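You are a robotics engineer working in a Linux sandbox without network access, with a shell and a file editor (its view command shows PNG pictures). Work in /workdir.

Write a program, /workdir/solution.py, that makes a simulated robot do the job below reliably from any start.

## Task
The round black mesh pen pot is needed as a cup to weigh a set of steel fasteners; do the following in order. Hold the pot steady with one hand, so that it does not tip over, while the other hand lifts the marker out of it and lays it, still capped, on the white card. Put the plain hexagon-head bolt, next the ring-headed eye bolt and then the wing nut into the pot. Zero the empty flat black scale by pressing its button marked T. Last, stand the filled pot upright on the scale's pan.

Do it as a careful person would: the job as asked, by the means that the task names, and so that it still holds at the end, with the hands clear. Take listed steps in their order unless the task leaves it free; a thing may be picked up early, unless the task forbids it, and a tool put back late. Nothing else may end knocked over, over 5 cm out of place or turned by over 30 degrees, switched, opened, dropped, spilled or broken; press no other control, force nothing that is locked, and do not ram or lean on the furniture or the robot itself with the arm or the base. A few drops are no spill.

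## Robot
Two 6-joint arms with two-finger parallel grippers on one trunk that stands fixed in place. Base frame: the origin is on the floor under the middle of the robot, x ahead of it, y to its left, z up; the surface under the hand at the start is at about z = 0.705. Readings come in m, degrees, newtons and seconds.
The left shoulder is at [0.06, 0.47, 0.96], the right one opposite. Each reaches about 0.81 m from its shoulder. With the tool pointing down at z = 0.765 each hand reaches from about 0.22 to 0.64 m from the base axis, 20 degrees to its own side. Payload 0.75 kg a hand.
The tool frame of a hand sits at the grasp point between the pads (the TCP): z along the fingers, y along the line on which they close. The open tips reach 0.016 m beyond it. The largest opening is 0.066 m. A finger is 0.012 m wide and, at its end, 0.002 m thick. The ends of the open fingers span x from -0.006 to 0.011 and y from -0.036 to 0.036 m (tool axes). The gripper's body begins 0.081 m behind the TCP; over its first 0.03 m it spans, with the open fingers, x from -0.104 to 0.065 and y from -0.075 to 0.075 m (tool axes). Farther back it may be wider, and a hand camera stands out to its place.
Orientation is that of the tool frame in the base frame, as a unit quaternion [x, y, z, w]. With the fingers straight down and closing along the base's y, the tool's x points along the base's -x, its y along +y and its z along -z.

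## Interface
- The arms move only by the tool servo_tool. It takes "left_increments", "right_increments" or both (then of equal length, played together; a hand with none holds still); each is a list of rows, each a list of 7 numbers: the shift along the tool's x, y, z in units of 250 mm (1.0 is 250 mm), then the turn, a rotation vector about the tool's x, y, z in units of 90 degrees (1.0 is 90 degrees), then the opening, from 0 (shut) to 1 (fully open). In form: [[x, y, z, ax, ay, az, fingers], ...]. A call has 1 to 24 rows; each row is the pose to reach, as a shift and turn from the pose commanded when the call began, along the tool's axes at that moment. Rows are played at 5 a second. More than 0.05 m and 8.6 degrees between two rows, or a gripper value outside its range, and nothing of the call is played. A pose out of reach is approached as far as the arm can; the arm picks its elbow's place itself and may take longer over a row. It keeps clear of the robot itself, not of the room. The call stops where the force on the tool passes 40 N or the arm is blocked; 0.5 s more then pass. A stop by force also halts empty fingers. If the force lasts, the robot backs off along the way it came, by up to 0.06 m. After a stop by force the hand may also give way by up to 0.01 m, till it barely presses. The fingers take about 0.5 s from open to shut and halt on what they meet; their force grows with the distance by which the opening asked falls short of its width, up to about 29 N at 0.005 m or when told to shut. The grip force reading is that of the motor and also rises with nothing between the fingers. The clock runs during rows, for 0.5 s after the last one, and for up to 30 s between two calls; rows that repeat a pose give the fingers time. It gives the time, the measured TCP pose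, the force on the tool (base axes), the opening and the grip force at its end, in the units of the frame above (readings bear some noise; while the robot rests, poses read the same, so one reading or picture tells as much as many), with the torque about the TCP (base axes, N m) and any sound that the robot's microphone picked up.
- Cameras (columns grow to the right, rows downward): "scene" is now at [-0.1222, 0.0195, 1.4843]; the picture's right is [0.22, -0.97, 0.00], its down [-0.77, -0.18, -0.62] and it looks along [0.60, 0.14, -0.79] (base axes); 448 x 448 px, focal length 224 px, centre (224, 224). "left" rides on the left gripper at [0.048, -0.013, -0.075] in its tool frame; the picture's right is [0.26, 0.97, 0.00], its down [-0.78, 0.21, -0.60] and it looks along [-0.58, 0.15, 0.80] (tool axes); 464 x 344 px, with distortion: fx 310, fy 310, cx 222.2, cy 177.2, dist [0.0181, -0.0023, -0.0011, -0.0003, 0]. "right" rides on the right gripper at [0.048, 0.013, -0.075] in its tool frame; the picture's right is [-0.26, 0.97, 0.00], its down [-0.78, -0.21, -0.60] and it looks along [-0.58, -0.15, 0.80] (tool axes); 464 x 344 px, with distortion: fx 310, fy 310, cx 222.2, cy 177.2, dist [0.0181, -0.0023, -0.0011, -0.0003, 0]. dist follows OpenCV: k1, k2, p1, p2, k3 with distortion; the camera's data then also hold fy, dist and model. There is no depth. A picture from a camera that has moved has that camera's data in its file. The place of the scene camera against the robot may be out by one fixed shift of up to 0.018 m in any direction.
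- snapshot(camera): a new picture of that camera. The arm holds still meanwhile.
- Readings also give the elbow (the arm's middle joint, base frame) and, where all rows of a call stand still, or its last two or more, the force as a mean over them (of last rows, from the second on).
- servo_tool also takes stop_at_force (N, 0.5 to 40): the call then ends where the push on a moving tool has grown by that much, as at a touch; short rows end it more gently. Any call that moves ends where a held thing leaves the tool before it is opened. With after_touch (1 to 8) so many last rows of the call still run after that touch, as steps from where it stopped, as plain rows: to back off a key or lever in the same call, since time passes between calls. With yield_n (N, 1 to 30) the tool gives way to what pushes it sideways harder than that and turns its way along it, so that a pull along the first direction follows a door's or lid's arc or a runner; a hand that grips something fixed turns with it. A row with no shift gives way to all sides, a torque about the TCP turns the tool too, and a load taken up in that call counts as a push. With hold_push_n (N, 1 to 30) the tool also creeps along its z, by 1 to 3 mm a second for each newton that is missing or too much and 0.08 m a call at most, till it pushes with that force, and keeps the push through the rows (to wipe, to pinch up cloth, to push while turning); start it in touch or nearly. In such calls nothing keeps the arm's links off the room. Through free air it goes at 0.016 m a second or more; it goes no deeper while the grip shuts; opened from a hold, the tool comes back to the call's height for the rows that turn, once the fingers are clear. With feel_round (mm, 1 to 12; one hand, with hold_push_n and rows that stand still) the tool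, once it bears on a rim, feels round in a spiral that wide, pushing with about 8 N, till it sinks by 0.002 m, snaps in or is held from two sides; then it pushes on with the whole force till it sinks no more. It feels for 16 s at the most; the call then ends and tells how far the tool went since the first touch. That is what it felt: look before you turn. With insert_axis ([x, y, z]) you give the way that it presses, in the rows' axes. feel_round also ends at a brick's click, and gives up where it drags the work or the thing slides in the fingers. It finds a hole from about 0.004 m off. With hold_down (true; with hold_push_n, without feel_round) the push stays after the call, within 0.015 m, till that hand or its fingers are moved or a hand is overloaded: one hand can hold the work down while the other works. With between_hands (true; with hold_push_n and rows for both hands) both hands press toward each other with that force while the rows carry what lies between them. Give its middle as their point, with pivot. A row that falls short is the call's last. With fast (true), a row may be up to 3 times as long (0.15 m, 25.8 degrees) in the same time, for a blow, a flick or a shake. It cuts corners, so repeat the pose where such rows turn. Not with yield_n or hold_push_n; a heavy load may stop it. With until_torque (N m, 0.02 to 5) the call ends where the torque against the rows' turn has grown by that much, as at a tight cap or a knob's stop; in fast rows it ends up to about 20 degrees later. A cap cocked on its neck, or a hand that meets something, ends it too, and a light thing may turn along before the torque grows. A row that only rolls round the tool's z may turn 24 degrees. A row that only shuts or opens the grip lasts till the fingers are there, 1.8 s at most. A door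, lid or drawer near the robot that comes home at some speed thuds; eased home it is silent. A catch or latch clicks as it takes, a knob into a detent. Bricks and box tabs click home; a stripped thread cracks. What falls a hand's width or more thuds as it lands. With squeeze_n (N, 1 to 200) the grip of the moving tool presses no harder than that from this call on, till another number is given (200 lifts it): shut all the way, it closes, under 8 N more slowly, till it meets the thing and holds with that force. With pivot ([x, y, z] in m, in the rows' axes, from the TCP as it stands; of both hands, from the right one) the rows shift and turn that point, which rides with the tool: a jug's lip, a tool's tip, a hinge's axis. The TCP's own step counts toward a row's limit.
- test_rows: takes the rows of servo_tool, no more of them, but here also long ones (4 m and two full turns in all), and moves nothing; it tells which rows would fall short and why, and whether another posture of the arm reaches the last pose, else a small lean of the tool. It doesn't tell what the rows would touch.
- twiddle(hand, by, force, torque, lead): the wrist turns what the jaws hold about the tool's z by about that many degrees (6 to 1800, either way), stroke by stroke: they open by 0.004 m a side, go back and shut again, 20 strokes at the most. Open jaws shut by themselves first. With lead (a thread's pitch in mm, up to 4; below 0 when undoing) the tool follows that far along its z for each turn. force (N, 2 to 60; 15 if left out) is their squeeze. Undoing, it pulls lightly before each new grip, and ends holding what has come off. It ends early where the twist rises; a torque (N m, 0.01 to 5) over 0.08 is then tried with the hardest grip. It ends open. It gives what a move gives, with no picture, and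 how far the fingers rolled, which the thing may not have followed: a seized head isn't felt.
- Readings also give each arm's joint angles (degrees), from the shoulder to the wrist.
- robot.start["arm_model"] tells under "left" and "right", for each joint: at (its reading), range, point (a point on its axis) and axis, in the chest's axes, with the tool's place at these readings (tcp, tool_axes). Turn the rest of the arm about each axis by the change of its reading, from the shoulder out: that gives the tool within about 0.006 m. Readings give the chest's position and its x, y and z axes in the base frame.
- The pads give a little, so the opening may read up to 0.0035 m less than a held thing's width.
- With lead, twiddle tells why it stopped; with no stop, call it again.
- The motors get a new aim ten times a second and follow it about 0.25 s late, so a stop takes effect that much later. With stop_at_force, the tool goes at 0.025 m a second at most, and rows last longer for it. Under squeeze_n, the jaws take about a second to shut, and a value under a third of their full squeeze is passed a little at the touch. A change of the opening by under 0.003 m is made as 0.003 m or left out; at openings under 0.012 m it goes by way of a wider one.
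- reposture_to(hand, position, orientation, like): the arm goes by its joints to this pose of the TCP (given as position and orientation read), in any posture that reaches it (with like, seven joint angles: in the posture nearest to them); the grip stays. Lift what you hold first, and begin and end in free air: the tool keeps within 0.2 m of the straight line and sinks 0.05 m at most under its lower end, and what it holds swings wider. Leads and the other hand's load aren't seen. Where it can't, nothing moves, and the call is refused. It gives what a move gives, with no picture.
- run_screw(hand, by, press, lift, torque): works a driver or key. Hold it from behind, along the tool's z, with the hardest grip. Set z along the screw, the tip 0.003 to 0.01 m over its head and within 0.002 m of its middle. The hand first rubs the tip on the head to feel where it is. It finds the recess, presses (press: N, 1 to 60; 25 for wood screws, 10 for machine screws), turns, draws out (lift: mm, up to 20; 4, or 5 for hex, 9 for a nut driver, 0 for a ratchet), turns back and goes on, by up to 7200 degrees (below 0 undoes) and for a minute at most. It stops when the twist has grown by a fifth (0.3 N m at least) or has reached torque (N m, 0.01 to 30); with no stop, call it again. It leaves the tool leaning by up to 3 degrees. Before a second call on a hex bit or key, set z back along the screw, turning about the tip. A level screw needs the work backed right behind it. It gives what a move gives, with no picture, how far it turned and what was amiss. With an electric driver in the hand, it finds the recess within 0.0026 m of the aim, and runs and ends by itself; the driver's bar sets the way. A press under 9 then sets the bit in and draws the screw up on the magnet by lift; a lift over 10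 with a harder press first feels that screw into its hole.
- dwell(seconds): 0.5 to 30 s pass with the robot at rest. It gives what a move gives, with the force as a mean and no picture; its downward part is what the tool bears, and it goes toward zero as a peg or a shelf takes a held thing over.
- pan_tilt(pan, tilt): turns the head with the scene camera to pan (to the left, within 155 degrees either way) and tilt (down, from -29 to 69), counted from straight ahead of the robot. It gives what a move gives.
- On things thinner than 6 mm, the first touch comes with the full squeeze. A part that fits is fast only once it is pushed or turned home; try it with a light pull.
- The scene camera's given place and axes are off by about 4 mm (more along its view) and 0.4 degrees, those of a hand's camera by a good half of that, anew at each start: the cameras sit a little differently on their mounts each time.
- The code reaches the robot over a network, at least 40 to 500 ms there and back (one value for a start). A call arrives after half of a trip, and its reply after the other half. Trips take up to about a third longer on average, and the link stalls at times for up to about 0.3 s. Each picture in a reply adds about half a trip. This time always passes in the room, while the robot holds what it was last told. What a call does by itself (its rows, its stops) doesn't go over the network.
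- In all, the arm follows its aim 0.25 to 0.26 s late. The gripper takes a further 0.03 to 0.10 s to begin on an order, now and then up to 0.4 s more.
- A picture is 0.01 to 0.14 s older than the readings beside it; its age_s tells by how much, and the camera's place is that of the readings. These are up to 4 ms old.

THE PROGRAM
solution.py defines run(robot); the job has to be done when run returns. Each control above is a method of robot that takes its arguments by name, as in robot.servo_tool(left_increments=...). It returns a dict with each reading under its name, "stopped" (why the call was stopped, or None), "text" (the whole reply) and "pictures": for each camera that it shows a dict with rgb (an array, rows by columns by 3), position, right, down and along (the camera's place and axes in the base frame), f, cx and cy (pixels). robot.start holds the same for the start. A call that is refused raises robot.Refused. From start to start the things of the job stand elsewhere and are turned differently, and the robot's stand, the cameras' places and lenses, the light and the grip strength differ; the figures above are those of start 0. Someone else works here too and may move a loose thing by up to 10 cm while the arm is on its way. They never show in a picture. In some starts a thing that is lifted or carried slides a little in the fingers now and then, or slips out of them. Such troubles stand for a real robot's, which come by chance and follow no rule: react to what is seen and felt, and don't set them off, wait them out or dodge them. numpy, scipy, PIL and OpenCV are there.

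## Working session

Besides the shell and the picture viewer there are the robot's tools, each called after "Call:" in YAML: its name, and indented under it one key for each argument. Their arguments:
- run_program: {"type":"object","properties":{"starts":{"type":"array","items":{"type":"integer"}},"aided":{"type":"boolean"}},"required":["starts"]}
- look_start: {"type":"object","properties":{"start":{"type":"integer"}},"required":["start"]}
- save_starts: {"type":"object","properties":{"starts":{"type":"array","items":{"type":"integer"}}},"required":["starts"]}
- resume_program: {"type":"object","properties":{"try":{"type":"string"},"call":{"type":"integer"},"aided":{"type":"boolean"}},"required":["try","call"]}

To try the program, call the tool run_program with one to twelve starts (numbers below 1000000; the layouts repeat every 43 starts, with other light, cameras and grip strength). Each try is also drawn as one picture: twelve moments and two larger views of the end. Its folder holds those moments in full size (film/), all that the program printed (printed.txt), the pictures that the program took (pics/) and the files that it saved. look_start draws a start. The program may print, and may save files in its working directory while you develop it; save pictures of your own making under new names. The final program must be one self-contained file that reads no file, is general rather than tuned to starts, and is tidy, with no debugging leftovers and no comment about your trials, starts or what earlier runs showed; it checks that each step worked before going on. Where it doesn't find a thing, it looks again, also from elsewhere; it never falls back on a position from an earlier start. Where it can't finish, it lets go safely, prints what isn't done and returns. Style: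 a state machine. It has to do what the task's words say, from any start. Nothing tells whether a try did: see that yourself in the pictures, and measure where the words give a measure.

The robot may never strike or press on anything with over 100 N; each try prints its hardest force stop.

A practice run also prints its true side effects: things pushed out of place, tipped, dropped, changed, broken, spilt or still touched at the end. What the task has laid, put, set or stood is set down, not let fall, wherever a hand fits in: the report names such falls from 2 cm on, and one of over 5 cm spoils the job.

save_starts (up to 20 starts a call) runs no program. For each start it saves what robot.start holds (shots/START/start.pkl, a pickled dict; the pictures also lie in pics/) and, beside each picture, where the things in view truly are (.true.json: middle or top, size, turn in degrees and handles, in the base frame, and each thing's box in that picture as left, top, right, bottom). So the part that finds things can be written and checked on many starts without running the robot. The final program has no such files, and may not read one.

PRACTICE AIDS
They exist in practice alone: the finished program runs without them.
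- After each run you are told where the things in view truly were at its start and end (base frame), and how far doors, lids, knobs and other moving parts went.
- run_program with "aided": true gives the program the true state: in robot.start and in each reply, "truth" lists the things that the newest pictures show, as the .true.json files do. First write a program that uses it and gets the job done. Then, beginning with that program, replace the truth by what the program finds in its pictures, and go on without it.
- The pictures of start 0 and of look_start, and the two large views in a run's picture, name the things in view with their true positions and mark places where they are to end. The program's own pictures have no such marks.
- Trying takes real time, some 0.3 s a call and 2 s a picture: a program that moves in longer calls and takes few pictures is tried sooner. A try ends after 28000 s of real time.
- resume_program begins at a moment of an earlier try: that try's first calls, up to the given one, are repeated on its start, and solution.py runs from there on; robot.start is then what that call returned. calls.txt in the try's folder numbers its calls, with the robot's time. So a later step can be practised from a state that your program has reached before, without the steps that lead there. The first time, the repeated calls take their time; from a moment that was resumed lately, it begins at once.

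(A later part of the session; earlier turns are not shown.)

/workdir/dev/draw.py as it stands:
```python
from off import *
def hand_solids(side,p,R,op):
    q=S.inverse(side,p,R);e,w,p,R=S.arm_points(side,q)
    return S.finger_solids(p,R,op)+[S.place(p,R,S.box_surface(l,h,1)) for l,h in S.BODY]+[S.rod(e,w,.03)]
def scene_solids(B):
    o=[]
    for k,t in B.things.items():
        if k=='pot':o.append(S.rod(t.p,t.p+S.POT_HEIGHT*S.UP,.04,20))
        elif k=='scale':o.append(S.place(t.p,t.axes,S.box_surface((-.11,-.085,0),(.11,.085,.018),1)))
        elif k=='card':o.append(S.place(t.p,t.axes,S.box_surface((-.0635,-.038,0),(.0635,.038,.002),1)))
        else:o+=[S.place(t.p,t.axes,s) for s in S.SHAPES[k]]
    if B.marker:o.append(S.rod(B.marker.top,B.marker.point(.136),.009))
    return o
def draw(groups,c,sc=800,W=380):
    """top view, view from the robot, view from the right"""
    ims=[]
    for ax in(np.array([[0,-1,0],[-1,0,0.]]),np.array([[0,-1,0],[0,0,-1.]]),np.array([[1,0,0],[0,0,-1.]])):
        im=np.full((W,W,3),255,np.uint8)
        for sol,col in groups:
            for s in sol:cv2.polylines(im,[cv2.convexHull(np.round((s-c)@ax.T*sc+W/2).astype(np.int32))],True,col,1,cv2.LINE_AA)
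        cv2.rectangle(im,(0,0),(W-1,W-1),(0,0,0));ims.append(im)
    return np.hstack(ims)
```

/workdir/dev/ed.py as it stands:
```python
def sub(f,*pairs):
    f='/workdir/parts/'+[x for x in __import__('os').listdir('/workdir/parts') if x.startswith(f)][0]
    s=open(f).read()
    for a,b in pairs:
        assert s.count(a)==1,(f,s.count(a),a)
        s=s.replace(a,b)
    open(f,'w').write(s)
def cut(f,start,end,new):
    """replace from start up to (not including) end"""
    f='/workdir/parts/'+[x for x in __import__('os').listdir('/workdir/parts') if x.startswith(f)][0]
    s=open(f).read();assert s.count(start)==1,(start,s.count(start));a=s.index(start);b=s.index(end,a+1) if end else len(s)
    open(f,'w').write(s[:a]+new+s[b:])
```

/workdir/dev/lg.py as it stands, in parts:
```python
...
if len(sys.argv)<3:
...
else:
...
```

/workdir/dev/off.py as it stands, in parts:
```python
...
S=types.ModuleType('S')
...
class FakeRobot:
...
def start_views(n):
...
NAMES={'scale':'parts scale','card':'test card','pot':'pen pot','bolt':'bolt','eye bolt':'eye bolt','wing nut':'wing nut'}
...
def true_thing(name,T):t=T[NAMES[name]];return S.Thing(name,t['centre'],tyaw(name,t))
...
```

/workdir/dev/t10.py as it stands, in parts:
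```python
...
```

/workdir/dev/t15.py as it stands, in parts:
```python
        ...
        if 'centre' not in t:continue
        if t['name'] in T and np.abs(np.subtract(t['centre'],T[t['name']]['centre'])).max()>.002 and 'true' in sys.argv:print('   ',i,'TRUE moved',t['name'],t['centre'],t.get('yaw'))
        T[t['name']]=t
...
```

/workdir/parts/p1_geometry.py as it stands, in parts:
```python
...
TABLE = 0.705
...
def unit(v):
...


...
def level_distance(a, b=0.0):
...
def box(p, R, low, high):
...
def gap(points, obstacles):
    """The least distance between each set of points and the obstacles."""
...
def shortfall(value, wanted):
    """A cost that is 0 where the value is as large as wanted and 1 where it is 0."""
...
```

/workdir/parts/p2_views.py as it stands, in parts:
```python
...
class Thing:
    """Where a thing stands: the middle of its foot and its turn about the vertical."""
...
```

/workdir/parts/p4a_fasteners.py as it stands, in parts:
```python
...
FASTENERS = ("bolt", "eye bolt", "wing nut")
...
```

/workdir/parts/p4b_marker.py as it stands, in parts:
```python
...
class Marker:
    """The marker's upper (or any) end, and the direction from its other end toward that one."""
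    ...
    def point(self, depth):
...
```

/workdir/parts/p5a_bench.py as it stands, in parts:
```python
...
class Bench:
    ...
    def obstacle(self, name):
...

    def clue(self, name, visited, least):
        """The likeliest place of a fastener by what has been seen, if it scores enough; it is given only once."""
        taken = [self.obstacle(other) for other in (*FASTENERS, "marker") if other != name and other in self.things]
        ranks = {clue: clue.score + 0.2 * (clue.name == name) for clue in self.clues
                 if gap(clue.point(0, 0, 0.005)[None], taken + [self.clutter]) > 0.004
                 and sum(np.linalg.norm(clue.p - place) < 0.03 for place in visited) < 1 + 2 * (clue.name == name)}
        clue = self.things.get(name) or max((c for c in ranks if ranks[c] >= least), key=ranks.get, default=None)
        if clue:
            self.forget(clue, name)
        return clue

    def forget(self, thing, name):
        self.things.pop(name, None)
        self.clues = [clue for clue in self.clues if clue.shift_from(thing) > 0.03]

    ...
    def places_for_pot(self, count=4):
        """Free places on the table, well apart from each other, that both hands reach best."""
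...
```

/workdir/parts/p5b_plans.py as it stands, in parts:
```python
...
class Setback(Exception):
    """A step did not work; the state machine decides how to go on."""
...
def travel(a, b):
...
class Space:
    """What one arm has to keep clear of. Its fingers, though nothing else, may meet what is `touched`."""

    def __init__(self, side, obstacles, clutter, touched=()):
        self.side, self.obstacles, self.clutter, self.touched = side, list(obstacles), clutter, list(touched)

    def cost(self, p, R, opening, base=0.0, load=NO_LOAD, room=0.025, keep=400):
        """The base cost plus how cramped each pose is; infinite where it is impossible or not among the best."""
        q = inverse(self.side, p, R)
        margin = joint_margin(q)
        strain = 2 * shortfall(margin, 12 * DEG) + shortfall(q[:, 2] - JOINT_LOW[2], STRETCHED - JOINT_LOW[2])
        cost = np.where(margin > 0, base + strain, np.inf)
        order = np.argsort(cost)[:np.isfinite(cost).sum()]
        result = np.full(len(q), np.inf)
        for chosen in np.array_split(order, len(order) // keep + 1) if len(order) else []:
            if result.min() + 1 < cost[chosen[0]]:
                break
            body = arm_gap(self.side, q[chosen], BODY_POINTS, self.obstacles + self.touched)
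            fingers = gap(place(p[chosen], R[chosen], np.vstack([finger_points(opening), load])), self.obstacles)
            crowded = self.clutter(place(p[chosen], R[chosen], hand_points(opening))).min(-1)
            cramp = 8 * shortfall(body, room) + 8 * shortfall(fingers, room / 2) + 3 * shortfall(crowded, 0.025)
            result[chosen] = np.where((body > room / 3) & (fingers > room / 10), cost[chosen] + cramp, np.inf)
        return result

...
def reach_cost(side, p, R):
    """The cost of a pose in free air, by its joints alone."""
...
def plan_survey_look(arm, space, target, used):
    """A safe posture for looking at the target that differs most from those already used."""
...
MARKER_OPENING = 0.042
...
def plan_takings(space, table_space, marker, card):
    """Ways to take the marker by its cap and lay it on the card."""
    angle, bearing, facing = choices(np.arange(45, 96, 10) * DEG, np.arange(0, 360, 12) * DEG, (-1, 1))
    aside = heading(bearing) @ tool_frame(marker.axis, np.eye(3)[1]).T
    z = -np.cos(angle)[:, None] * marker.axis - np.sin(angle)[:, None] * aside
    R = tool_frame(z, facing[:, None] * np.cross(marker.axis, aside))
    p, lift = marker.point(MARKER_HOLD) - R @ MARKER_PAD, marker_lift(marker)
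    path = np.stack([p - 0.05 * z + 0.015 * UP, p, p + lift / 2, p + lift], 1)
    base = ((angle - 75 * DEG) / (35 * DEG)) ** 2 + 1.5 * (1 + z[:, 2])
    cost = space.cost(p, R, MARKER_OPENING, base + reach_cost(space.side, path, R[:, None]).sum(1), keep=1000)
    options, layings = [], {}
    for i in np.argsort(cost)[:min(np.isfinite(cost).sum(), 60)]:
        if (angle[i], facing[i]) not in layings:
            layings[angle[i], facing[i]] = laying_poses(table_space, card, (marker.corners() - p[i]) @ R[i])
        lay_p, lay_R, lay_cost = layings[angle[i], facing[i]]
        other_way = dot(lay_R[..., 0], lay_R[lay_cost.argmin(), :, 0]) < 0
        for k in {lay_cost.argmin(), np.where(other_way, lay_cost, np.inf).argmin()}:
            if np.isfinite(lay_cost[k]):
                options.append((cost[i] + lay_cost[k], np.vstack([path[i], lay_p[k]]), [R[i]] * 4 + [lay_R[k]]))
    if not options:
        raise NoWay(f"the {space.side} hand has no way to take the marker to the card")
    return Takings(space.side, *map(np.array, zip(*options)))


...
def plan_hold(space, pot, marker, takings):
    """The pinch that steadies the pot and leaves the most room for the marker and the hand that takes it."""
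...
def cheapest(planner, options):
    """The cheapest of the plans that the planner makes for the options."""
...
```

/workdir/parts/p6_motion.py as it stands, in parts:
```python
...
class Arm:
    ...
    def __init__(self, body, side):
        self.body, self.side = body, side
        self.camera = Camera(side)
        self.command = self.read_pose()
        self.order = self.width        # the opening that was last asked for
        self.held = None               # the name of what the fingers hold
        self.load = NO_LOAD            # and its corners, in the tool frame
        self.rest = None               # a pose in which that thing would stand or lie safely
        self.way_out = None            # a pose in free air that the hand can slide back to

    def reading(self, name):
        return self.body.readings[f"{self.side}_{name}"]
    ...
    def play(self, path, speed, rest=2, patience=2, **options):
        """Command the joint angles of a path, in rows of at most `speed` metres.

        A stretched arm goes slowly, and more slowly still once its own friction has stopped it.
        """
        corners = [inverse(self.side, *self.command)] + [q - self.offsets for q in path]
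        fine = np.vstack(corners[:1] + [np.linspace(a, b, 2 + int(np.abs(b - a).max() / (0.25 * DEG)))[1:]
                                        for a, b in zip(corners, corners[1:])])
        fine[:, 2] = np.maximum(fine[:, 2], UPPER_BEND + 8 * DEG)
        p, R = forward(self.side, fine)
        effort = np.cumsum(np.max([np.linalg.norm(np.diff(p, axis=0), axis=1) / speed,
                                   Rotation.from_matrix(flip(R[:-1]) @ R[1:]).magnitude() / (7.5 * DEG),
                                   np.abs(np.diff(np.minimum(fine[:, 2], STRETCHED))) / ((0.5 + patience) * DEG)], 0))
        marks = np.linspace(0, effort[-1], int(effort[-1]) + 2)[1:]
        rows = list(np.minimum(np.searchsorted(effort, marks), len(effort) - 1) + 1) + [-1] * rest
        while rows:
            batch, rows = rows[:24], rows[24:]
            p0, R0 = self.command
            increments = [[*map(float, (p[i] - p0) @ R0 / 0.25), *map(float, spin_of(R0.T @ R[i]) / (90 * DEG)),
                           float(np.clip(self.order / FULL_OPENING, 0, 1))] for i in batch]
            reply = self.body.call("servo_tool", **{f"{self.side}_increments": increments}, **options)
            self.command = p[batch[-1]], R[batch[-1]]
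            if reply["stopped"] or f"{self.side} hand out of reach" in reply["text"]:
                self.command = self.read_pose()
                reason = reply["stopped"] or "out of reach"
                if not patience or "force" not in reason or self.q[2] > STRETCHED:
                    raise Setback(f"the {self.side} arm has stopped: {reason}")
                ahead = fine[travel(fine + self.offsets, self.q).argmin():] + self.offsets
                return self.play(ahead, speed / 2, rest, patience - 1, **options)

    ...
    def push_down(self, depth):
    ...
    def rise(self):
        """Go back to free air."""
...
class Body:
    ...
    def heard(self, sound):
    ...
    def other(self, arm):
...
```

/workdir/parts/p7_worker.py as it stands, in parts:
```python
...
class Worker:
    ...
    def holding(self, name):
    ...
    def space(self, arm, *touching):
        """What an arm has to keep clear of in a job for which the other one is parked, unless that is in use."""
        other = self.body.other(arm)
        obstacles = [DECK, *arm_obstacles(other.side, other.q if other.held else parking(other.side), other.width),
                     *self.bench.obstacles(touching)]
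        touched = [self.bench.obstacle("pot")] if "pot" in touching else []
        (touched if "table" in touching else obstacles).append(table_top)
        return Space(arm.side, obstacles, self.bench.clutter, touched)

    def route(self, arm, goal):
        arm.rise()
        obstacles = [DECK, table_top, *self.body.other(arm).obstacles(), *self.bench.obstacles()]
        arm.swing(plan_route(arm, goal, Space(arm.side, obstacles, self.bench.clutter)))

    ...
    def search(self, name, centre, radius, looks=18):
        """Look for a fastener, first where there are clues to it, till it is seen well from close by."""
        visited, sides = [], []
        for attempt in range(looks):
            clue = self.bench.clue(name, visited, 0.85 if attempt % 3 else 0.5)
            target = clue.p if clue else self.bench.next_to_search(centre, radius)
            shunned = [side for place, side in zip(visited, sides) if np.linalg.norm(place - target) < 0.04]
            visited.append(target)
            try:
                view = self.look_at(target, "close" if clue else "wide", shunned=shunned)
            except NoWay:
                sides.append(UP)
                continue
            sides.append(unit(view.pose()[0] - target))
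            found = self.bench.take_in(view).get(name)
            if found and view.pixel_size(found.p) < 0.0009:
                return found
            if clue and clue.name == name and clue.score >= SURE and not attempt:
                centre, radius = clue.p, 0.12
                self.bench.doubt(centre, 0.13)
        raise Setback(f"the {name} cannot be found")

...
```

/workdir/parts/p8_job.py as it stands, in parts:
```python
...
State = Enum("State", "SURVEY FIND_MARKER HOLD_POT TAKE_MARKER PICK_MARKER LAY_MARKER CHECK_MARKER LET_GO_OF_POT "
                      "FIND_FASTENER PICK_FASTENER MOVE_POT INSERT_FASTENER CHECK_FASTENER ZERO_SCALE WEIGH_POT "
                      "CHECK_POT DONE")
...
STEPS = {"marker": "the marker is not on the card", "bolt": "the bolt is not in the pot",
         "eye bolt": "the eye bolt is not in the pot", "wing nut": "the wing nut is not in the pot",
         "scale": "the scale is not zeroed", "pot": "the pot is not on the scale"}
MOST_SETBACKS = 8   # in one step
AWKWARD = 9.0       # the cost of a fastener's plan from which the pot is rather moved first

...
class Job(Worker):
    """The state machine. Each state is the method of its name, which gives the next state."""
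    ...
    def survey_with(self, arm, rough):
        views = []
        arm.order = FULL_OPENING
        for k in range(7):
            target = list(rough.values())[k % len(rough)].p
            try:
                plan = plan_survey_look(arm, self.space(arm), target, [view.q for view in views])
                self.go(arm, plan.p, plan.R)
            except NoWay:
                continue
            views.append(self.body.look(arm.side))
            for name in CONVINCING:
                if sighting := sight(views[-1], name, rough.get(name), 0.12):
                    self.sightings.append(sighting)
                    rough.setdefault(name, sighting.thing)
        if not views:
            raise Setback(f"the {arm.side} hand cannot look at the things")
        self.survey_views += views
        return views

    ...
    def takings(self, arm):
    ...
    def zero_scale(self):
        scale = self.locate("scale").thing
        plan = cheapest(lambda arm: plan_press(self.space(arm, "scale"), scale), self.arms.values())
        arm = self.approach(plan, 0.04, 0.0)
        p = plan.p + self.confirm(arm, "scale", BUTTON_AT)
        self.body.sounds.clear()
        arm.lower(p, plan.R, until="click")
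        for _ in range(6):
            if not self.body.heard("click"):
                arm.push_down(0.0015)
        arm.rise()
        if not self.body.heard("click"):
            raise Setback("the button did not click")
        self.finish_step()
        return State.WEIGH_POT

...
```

View /workdir/dev/s.png

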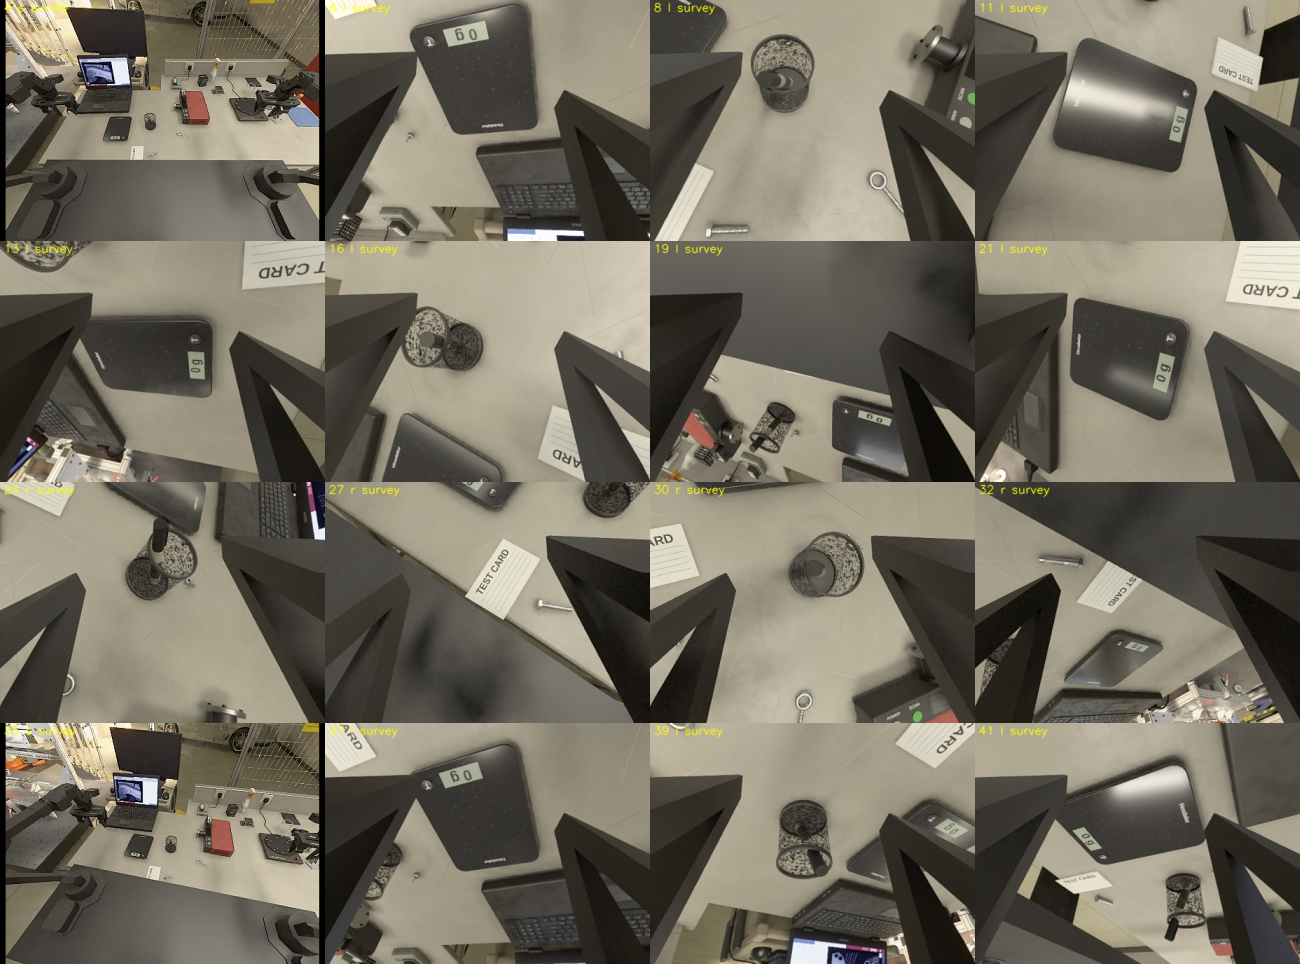

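```bash
cd /workdir/dev; sed -i "s/if t\['name'\] in T and np.abs/if t['name'] in [NAMES.get(a,a) for a in sys.argv] and t['name'] in T and np.abs/" t15.py; python3 t15.py 013_start21 "wing nut" true | head -20;python3 lg.py 013_start21 186 192; python3 pics.py 013_start21 4 0.7 178 194 196 198 201 204 206 208 210 212 215 218 220 223 228 230
```

```text
66 wing nut est [0.589 0.13 ] 124 sc 0.87 true [0.583, 0.135, 0.715] 127.0 err [ 6. -5.]
176 wing nut est [0.591 0.132] 126 sc 0.74 true [0.583, 0.135, 0.715] 127.0 err [ 8. -3.]
    188 TRUE moved wing nut [0.585, 0.135, 0.715] 128.0
    189 TRUE moved wing nut [0.55, 0.123, 0.715] 138.0
231 wing nut est [0.558 0.119] 138 sc 0.73 true [0.55, 0.123, 0.715] 138.0 err [ 8. -4.]
260 wing nut est [0.559 0.119] 138 sc 0.75 true [0.55, 0.123, 0.715] 138.0 err [ 9. -4.]
    267 TRUE moved wing nut [0.553, 0.126, 0.715] 138.0
    268 TRUE moved wing nut [0.55, 0.127, 0.788] 138.0
    269 TRUE moved wing nut [0.287, 0.0, 0.845] -159.0
    270 TRUE moved wing nut [0.287, -0.005, 0.837] -160.0
    271 TRUE moved wing nut [0.284, -0.004, 0.831] -160.0
    273 TRUE moved wing nut [0.284, -0.004, 0.822] -160.0
    274 TRUE moved wing nut [0.283, -0.003, 0.776] -160.0
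    276 TRUE moved wing nut [0.292, -0.017, 0.72] 88.0
    310 TRUE moved wing nut [0.289, -0.013, 0.754] 95.0
    311 TRUE moved wing nut [0.291, -0.017, 0.764] 95.0
    312 TRUE moved wing nut [0.44, 0.221, 0.774] 96.0
    313 TRUE moved wing nut [0.493, 0.301, 0.79] 98.0
    314 TRUE moved wing nut [0.487, 0.305, 0.773] 96.0
    315 TRUE moved wing nut [0.487, 0.31, 0.768] 96.0
186 lower/pick/pick_fastener l 3 [0.5824 0.1421 0.7235] F [-13.1, 8.0, 10.8] w 0.0188 
187 pick/pick_fastener l 2 [0.5824 0.1419 0.7234] F [-23.6, 11.9, 11.2] w 0.0188 
188 grip/pick/pick_fastener l 4 [0.5824 0.1413 0.7239] F [-14.3, 8.1, 9.2] w 0.0119 
189 rise/pick/pick_fastener l 9 [0.582  0.1411 0.7873] F [0.0, 0.5, -0.2] w 0.0 stopped in row 7 (left hand): the held thing left the tool; the commanded pose is now the measured one
190 recover/carefully l 4 [0.582  0.1411 0.7872] F [0.9, -0.9, 0.3] w 0.0 
191 release/recover/carefully l 4 [0.582  0.1412 0.7872] F [-1.6, 0.6, 0.0] w 0.0201 
192 rise/recover/carefully l 5 [0.5815 0.1408 0.8144] F [18.1, -7.7, -8.2] w 0.0201 
```

View /workdir/dev/s.png

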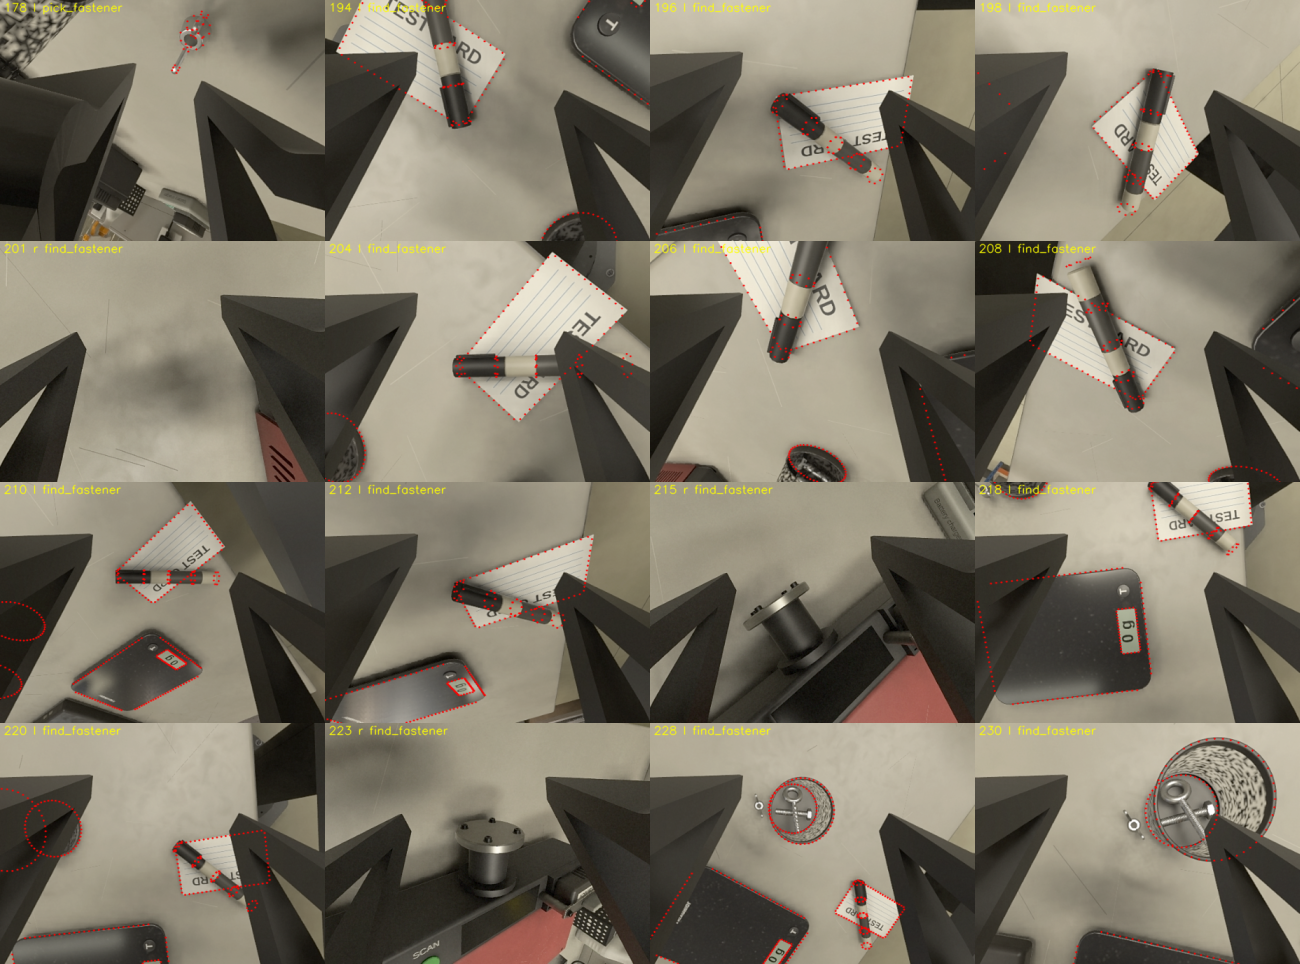

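```bash
cd /workdir/dev; python3 t15.py 013_start21 "marker" "test card" true | tail -12; python3 lg.py 013_start21 101 110;  python3 t15.py 013_start18 "marker" "test card" true | tail -8; python3 pics.py 013_start18 3 0.9 97 111 86
```

```text
    100 TRUE moved marker [0.263, 0.175, 0.755] 53.0
    101 TRUE moved marker [0.262, 0.173, 0.718] 53.0
    102 TRUE moved marker [0.262, 0.176, 0.72] 52.0
    103 TRUE moved marker [0.266, 0.177, 0.718] 52.0
    104 TRUE moved marker [0.268, 0.178, 0.718] 52.0
    105 TRUE moved marker [0.266, 0.178, 0.718] 51.0
    105 TRUE moved test card [0.265, 0.172, 0.706] 2.0
    106 TRUE moved marker [0.268, 0.179, 0.718] 52.0
    107 TRUE moved marker [0.268, 0.18, 0.72] 52.0
    108 TRUE moved marker [0.278, 0.19, 0.716] 46.0
113 marker est [0.289 0.186] -45 sc 0.42 true [0.278, 0.19, 0.716] 45.0 err [10.675 -3.618]
['pen pot', 'marker', 'test card', 'bolt', 'eye bolt', 'wing nut', 'scanner power key', 'scanner scan key', 'parts scale', 'parts scale tare button', 'battery latch', 'red scanner panel', 'marker cap', 'laptop', 'laptop space key', 'laptop lid', 'battery pack', 'laptop enter key', 'battery charger']
101 lower/set_down/lay_marker r 6 [0.3034 0.1246 0.7256] F [-8.9, -18.9, 8.0] w 0.0168 
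102 lower/set_down/lay_marker r 3 [0.3028 0.1271 0.7273] F [-10.6, -20.8, 7.6] w 0.0168 
103 lower/set_down/lay_marker r 3 [0.3071 0.1288 0.7255] F [-12.9, -21.7, 8.8] w 0.0168 
104 lower/set_down/lay_marker r 3 [0.3084 0.1294 0.7247] F [-6.1, -12.8, 7.8] w 0.0168 
105 lower/set_down/lay_marker r 3 [0.3074 0.1298 0.7246] F [-12.6, -23.3, 10.2] w 0.0168 
106 set_down/lay_marker r 3 [0.3088 0.1302 0.7255] F [-9.6, -15.9, 5.4] w 0.0168 
107 set_down/lay_marker r 9 [0.3093 0.1312 0.7268] F [3.3, 8.6, -5.8] w 0.0168 
108 release/set_down/lay_marker r 4 [0.309  0.1307 0.7272] F [-0.2, -0.2, -5.3] w 0.0327 
109 set_down/lay_marker r 8 [0.3085 0.1296 0.7373] F [15.7, 28.8, -10.9] w 0.0327 
110 rise/set_down/lay_marker r 6 [0.3064 0.1293 0.7953] F [12.2, 22.0, -8.3] w 0.0327 
    100 TRUE moved marker [0.286, -0.004, 0.721] -161.0
    101 TRUE moved marker [0.286, -0.004, 0.719] -164.0
    107 TRUE moved marker [0.286, 0.009, 0.724] 91.0
    107 TRUE moved test card [0.288, 0.003, 0.713] -9.0
    108 TRUE moved marker [0.286, 0.005, 0.718] -162.0
    108 TRUE moved test card [0.288, 0.002, 0.706] -9.0
112 marker est [0.294 0.008] 19 sc 0.40 true [0.286, 0.005, 0.718] -162.0 err [8.013 2.892]
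['pen pot', 'marker', 'test card', 'bolt', 'eye bolt', 'wing nut', 'parts scale tare button', 'marker cap', 'parts scale', 'scanner power key', 'scanner scan key', 'red scanner panel', 'laptop space key', 'laptop', 'laptop lid', 'battery pack', 'battery latch', 'battery charger', 'laptop power key']
```

View /workdir/dev/s.png

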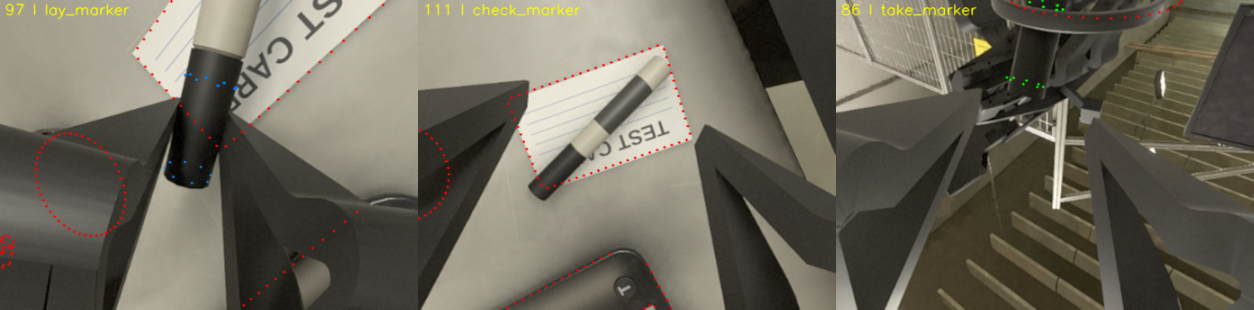

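```bash
cd /workdir/dev; cat > e10.py <<'E'
from ed import *
sub('p5b',('''    """What one arm has to keep clear of. Its fingers, though nothing else, may meet what is `touched`."""

    def __init__(self, side, obstacles, clutter, touched=()):
        self.side, self.obstacles, self.clutter, self.touched = side, list(obstacles), clutter, list(touched)
''','''    """What one arm has to keep clear of. Its fingers, though nothing else, may meet what is `touched`."""

    def __init__(self, arm, obstacles, clutter, touched=()):
        self.side, self.stops = arm.side, arm.stops
        self.obstacles, self.clutter, self.touched = list(obstacles), clutter, list(touched)
'''),
('''        cost = np.where(margin > 0, base + strain, np.inf)
''','''        strain += sum(8 * shortfall(travel(q, stop), 0.8) for stop in self.stops)
        cost = np.where(margin > 0, base + strain, np.inf)
'''),
('''    cost = space.cost(p, R, MARKER_OPENING, base + reach_cost(space.side, path, R[:, None]).sum(1), keep=1000)
''','''    cost = base + reach_cost(space.side, path[:, 2:], R[:, None]).sum(1)
    for k in (0, 1):
        cost = space.cost(path[:, k], R, MARKER_OPENING, cost, keep=1000)
'''))
sub('p6',('''        self.way_out = None            # a pose in free air that the hand can slide back to
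''','''        self.way_out = None            # a pose in free air that the hand can slide back to
        self.stops = []                # postures in which the arm has been stopped; plans avoid them
'''),
('''                    raise Setback(f"the {self.side} arm has stopped: {reason}")
''','''                    self.stops += [self.q] * ("held thing" not in reason)
                    raise Setback(f"the {self.side} arm has stopped: {reason}")
'''))
sub('p7',('Space(arm.side, obstacles, self.bench.clutter, touched)','Space(arm, obstacles, self.bench.clutter, touched)'),
('Space(arm.side, obstacles, self.bench.clutter)','Space(arm, obstacles, self.bench.clutter)'),
('self.bench.clue(name, visited, 0.85 if attempt % 3 else 0.5)','self.bench.clue(name, visited, 0.5 if attempt % 3 == 2 else 0.8, centre, radius)'))
cut('p5a','    def clue(self','    def forget','''    def clue(self, name, visited, least, centre, radius):
        """The likeliest place of a fastener by what has been seen, if it ranks high enough; it is given once."""
        taken = [self.obstacle(other) for other in (*FASTENERS, "marker") if other != name and other in self.things]

        def rank(clue):
            looks = sum(level_distance(clue.p, place) < 0.03 for place in visited)
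            if looks > 2 * (clue.name == name) or gap(clue.point(0, 0, 0.005)[None], taken + [self.clutter]) < 0.004:
                return 0.0
            printed = "card" in self.things and self.obstacle("card")(clue.p) < 0.005
            return clue.score + 0.2 * (clue.name == name) - 0.3 * printed - 0.05 * level_distance(clue.p, centre) / radius

        clue = self.things.get(name) or max((clue for clue in self.clues if rank(clue) >= least), key=rank, default=None)
        if clue:
            self.forget(clue, name)
        return clue

''')
sub('p8',('''        for k in range(7):
            target = list(rough.values())[k % len(rough)].p
            try:
                plan = plan_survey_look(arm, self.space(arm), target, [view.q for view in views])
''','''        used = [view.q for view in self.survey_views if view.camera is arm.camera]
        for k in range(3 * SURVEY_LOOKS):
            if len(views) == SURVEY_LOOKS:
                break
            target = list(rough.values())[k % len(rough)].p
            try:
                plan = plan_survey_look(arm, self.space(arm), target, used + [view.q for view in views])
'''),
('''MOST_SETBACKS = 8   # in one step
''','''SURVEY_LOOKS = 7    # with each hand
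MOST_SETBACKS = 8   # in one step
'''),
('''        for _ in range(6):
            if not self.body.heard("click"):
                arm.push_down(0.0015)
        arm.rise()
''','''        for _ in range(7):
            clicked = self.body.heard("click")
            arm.push_down(0.0015)
            if clicked:
                break
        arm.rise()
'''))
E
python3 e10.py; cat build.py; grep -n "Space(" *.py | head; cat >> harness.py <<'E'
E
```

```text
import glob,sys
s='\n'.join(open(f).read() for f in sorted(glob.glob('/workdir/parts/p*.py')))
for extra in sys.argv[1:]: s+='\n\n'+open(f'/workdir/dev/{extra}.py').read()
open('/workdir/solution.py','w').write(s.rstrip('\n')+'\n')
compile(s,'solution','exec');print(len(s.splitlines()),'lines')
e10.py:29:sub('p7',('Space(arm.side, obstacles, self.bench.clutter, touched)','Space(arm, obstacles, self.bench.clutter, touched)'),
e10.py:30:('Space(arm.side, obstacles, self.bench.clutter)','Space(arm, obstacles, self.bench.clutter)'),
t10.py:7:    def sp(side,*touch):return S.Space(side,[S.DECK]+B.obstacles(touch)+[S.table_top]*('table' not in touch),B.clutter,[S.table_top]+[B.obstacle('pot')]*('pot' in touch))
t11.py:6:    def sp(side,*touch):return S.Space(side,[S.DECK]+B.obstacles(touch)+[S.table_top]*('table' not in touch),B.clutter,[S.table_top]+[B.obstacle('pot')]*('pot' in touch))
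t19.py:9:        print(S.plan_route(a,goal,S.Space(a.side,ob,j.bench.clutter))/S.DEG)
t9.py:20:    def sp(side,*touch):return S.Space(side,[S.DECK]+B.obstacles(touch)+[S.table_top]*('table' not in touch),B.clutter,[S.table_top]+[B.obstacle('pot')]*('pot' in touch))
```

```bash
cd /workdir/dev; sed -i 's/S.Space(side,/S.Space(types.SimpleNamespace(side=side,stops=[]),/' t9.py t10.py t11.py; cat t9.py
```

```text
"""offline planner test on true layouts"""
from off import *
import time
DEG=S.DEG
def world(n):
    b,V,T=start_views(n);B=S.Bench()
    for r in DATA:
        if r.endswith('start%d'%n):T={**pickle.load(open('/workdir/dev/truths.pkl','rb'))[r],**T}
    for k in NAMES:
        if NAMES[k] in T:B.things[k]=true_thing(k,T)
    a=B.things['scale'].yaw+np.pi;u=S.unit(np.r_[np.cos(a)*.407,np.sin(a)*.407,.9135]);pot=B.things['pot']
    B.marker=S.Marker(pot.p+[np.cos(a)*.04,np.sin(a)*.04,.1316],u,1)
    sc=B.things['scale'];clut=[S.box(pot.p,sc.axes,(0.01,-.42,0),(.25,-.19,.1)),S.box(pot.p,sc.axes,(.12,.18,0),(.41,.55,.035))]
    B.clutter=lambda P:np.min([c(P) for c in clut],0)
    return b,B
def tilt(R):return int(np.degrees(np.arccos(-R[2,2])))
for n in map(int,sys.argv[1:]) if sys.argv[1:] else range(43):
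    b,B=world(n);pot,card,scale=[B.things[k] for k in('pot','card','scale')];t0=time.time();o=['%2d'%n]
    wall=S.tube(pot.p,S.POT_INSIDE,S.POT_RADIUS,S.POT_HEIGHT)
    def sp(side,*touch):return S.Space(types.SimpleNamespace(side=side,stops=[]),[S.DECK]+B.obstacles(touch)+[S.table_top]*('table' not in touch),B.clutter,[S.table_top]+[B.obstacle('pot')]*('pot' in touch))
    P=[]
    for h,t in(S.SIDES,S.SIDES[::-1]):
        try:
            opt=S.taking_options(sp(t,'marker'),sp(t,'marker','table'),B.marker,card);P.append((S.plan_hold(sp(h,'pot'),pot,B.marker,t,opt),opt))
        except S.Setback as e:pass
    if P:p,opt=min(P,key=lambda x:x[0].cost);o.append('hold %s %4.1f t%2d'%(p.side[0],p.cost,tilt(p.R)))
    else:o.append('hold NONE')
    B.marker=None
    for k in S.FASTENERS:
        if k not in B.things:o.append(' '*26);continue
        best=None;f=B.things[k]
        for g in sorted([g for s in S.SIDES for g in S.grip_plans(sp(s,k,'table'),f)],key=lambda g:g.cost)[:4]:
            load=S.held_points(f,g.p,g.R)
            try:i=S.plan_insertion(sp(g.side,k,'pot'),pot,load,S.GRIPS[k].thickness+.008)
            except S.Setback:continue
            if not best or g.cost+i.cost<best[0].cost+best[1].cost:best=g,i,load
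        if best:g,i,load=best;L=S.place(i.p,i.R,load);o.append('%s %3.1f t%2d r%2d %3.1f z%2d p%2d'%(g.side[0],g.cost,tilt(g.R),abs(np.degrees(np.arcsin(g.R[2,1]))),i.cost,((L[:,2].min()+L[:,2].max())/2-.705)*1e3,36-1e3*np.linalg.norm((L-pot.p)[:,:2],axis=1).max()))
        else:o.append('NONE')
        del B.things[k]
    C=[]
    for s in S.SIDES:
        p,R,c,_=S.pinch_poses(sp(s,'pot'),pot,.022,48);k=np.isfinite(c)
        if k.any():p2,R2,c2=S.carry_poses(sp(s,'pot'),pot,scale,p[k],R[k]);j=(c[k]+c2).argmin();C.append(((c[k]+c2)[j],s[0],tilt(R[k][j])))
    o.append('carry %.1f %s t%d'%min(C));o.append('T %.1f'%S.plan_press(sp('left','scale'),scale).cost)
    print(' | '.join(o),'%.0fs'%(time.time()-t0))
```

```bash
cd /workdir/dev; cat > t28.py <<'E'
"""offline hold+take plans on all true layouts"""
from off import *
def world(n):
    b,V,T=start_views(n);r=FakeRobot(b.readings);r.Refused=KeyError;j=S.Job(r);B=j.bench
    for k in NAMES:
        if NAMES[k] in T:B.things[k]=true_thing(k,T)
    a=B.things['scale'].yaw+np.pi;u=S.unit(np.r_[np.cos(a)*.407,np.sin(a)*.407,.9135]);pot=B.things['pot']
    B.marker=S.Marker(pot.p+[np.cos(a)*.04,np.sin(a)*.04,.1316],u,1)
    sc=B.things['scale'];clut=[S.box(pot.p,sc.axes,(0.01,-.42,0),(.25,-.19,.1)),S.box(pot.p,sc.axes,(.12,.18,0),(.41,.55,.035))]
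    B.clutter=lambda P:np.min([c(P) for c in clut],0)
    return j
if __name__=='__main__':
  o=[]
  for n in range(43):
    j=world(n)
    try:
        plan=S.cheapest(lambda arm:S.plan_hold(j.space(arm,'pot'),j.things['pot'],j.bench.marker,j.takings(j.body.other(arm))),j.arms.values())
        o.append('%d:%s%.0f'%(n,plan.side[0],plan.cost))
    except S.Setback as e:o.append('%d:NONE'%n)
  print(' '.join(o))
E
time python3 t28.py
```

```text
0:l8 1:l5 2:r11 3:l6 4:l5 5:r9 6:l11 7:l6 8:l8 9:r8 10:l7 11:l7 12:r11 13:l6 14:l5 15:l10 16:l11 17:l5 18:r12 19:l6 20:l6 21:l15 22:l9 23:r9 24:r8 25:l9 26:l5 27:l9 28:l5 29:l9 30:r8 31:l13 32:l5 33:r11 34:r10 35:l10 36:l10 37:r10 38:l12 39:l9 40:l5 41:r16 42:l5
real	0m48.087s
user	0m47.507s
sys	0m0.723s
```

```bash
cd /workdir/dev; cat > force.py <<'E'
_lay=Job.lay_marker
def lay_off(self):
    if getattr(self,'laid',0):return _lay(self)
    self.laid=1;card=self.things['card'];pot=self.things['pot']
    spots=[p for p in self.bench.places_for_pot(12) if level_distance(p,pot.p)>0.12] or self.bench.places_for_pot(12)
    arm=self.holding('marker');self.confirm=lambda *a:np.zeros(3)
    try:
        for p in sorted(spots,key=lambda p:level_distance(p,card.p)):
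            self.things['card']=Thing('card',p,card.yaw+1.0,level=TABLE-0.002)
            try:return _lay(self)
            except NoWay:pass
    finally:
        del self.confirm;self.things['card']=card;self.lost_at['marker']=card.p;print('laid off at',p[:2],card.p[:2])
Job.lay_marker=lay_off
_ff=Job.find_fastener
def stop(self):self.steps=['x'];self.setbacks['x']=99;STEPS['x']='stopped';return State.DONE
Job.find_fastener=stop
E
cd ..; python3 dev/build.py force harness
```

```text
2328 lines
```

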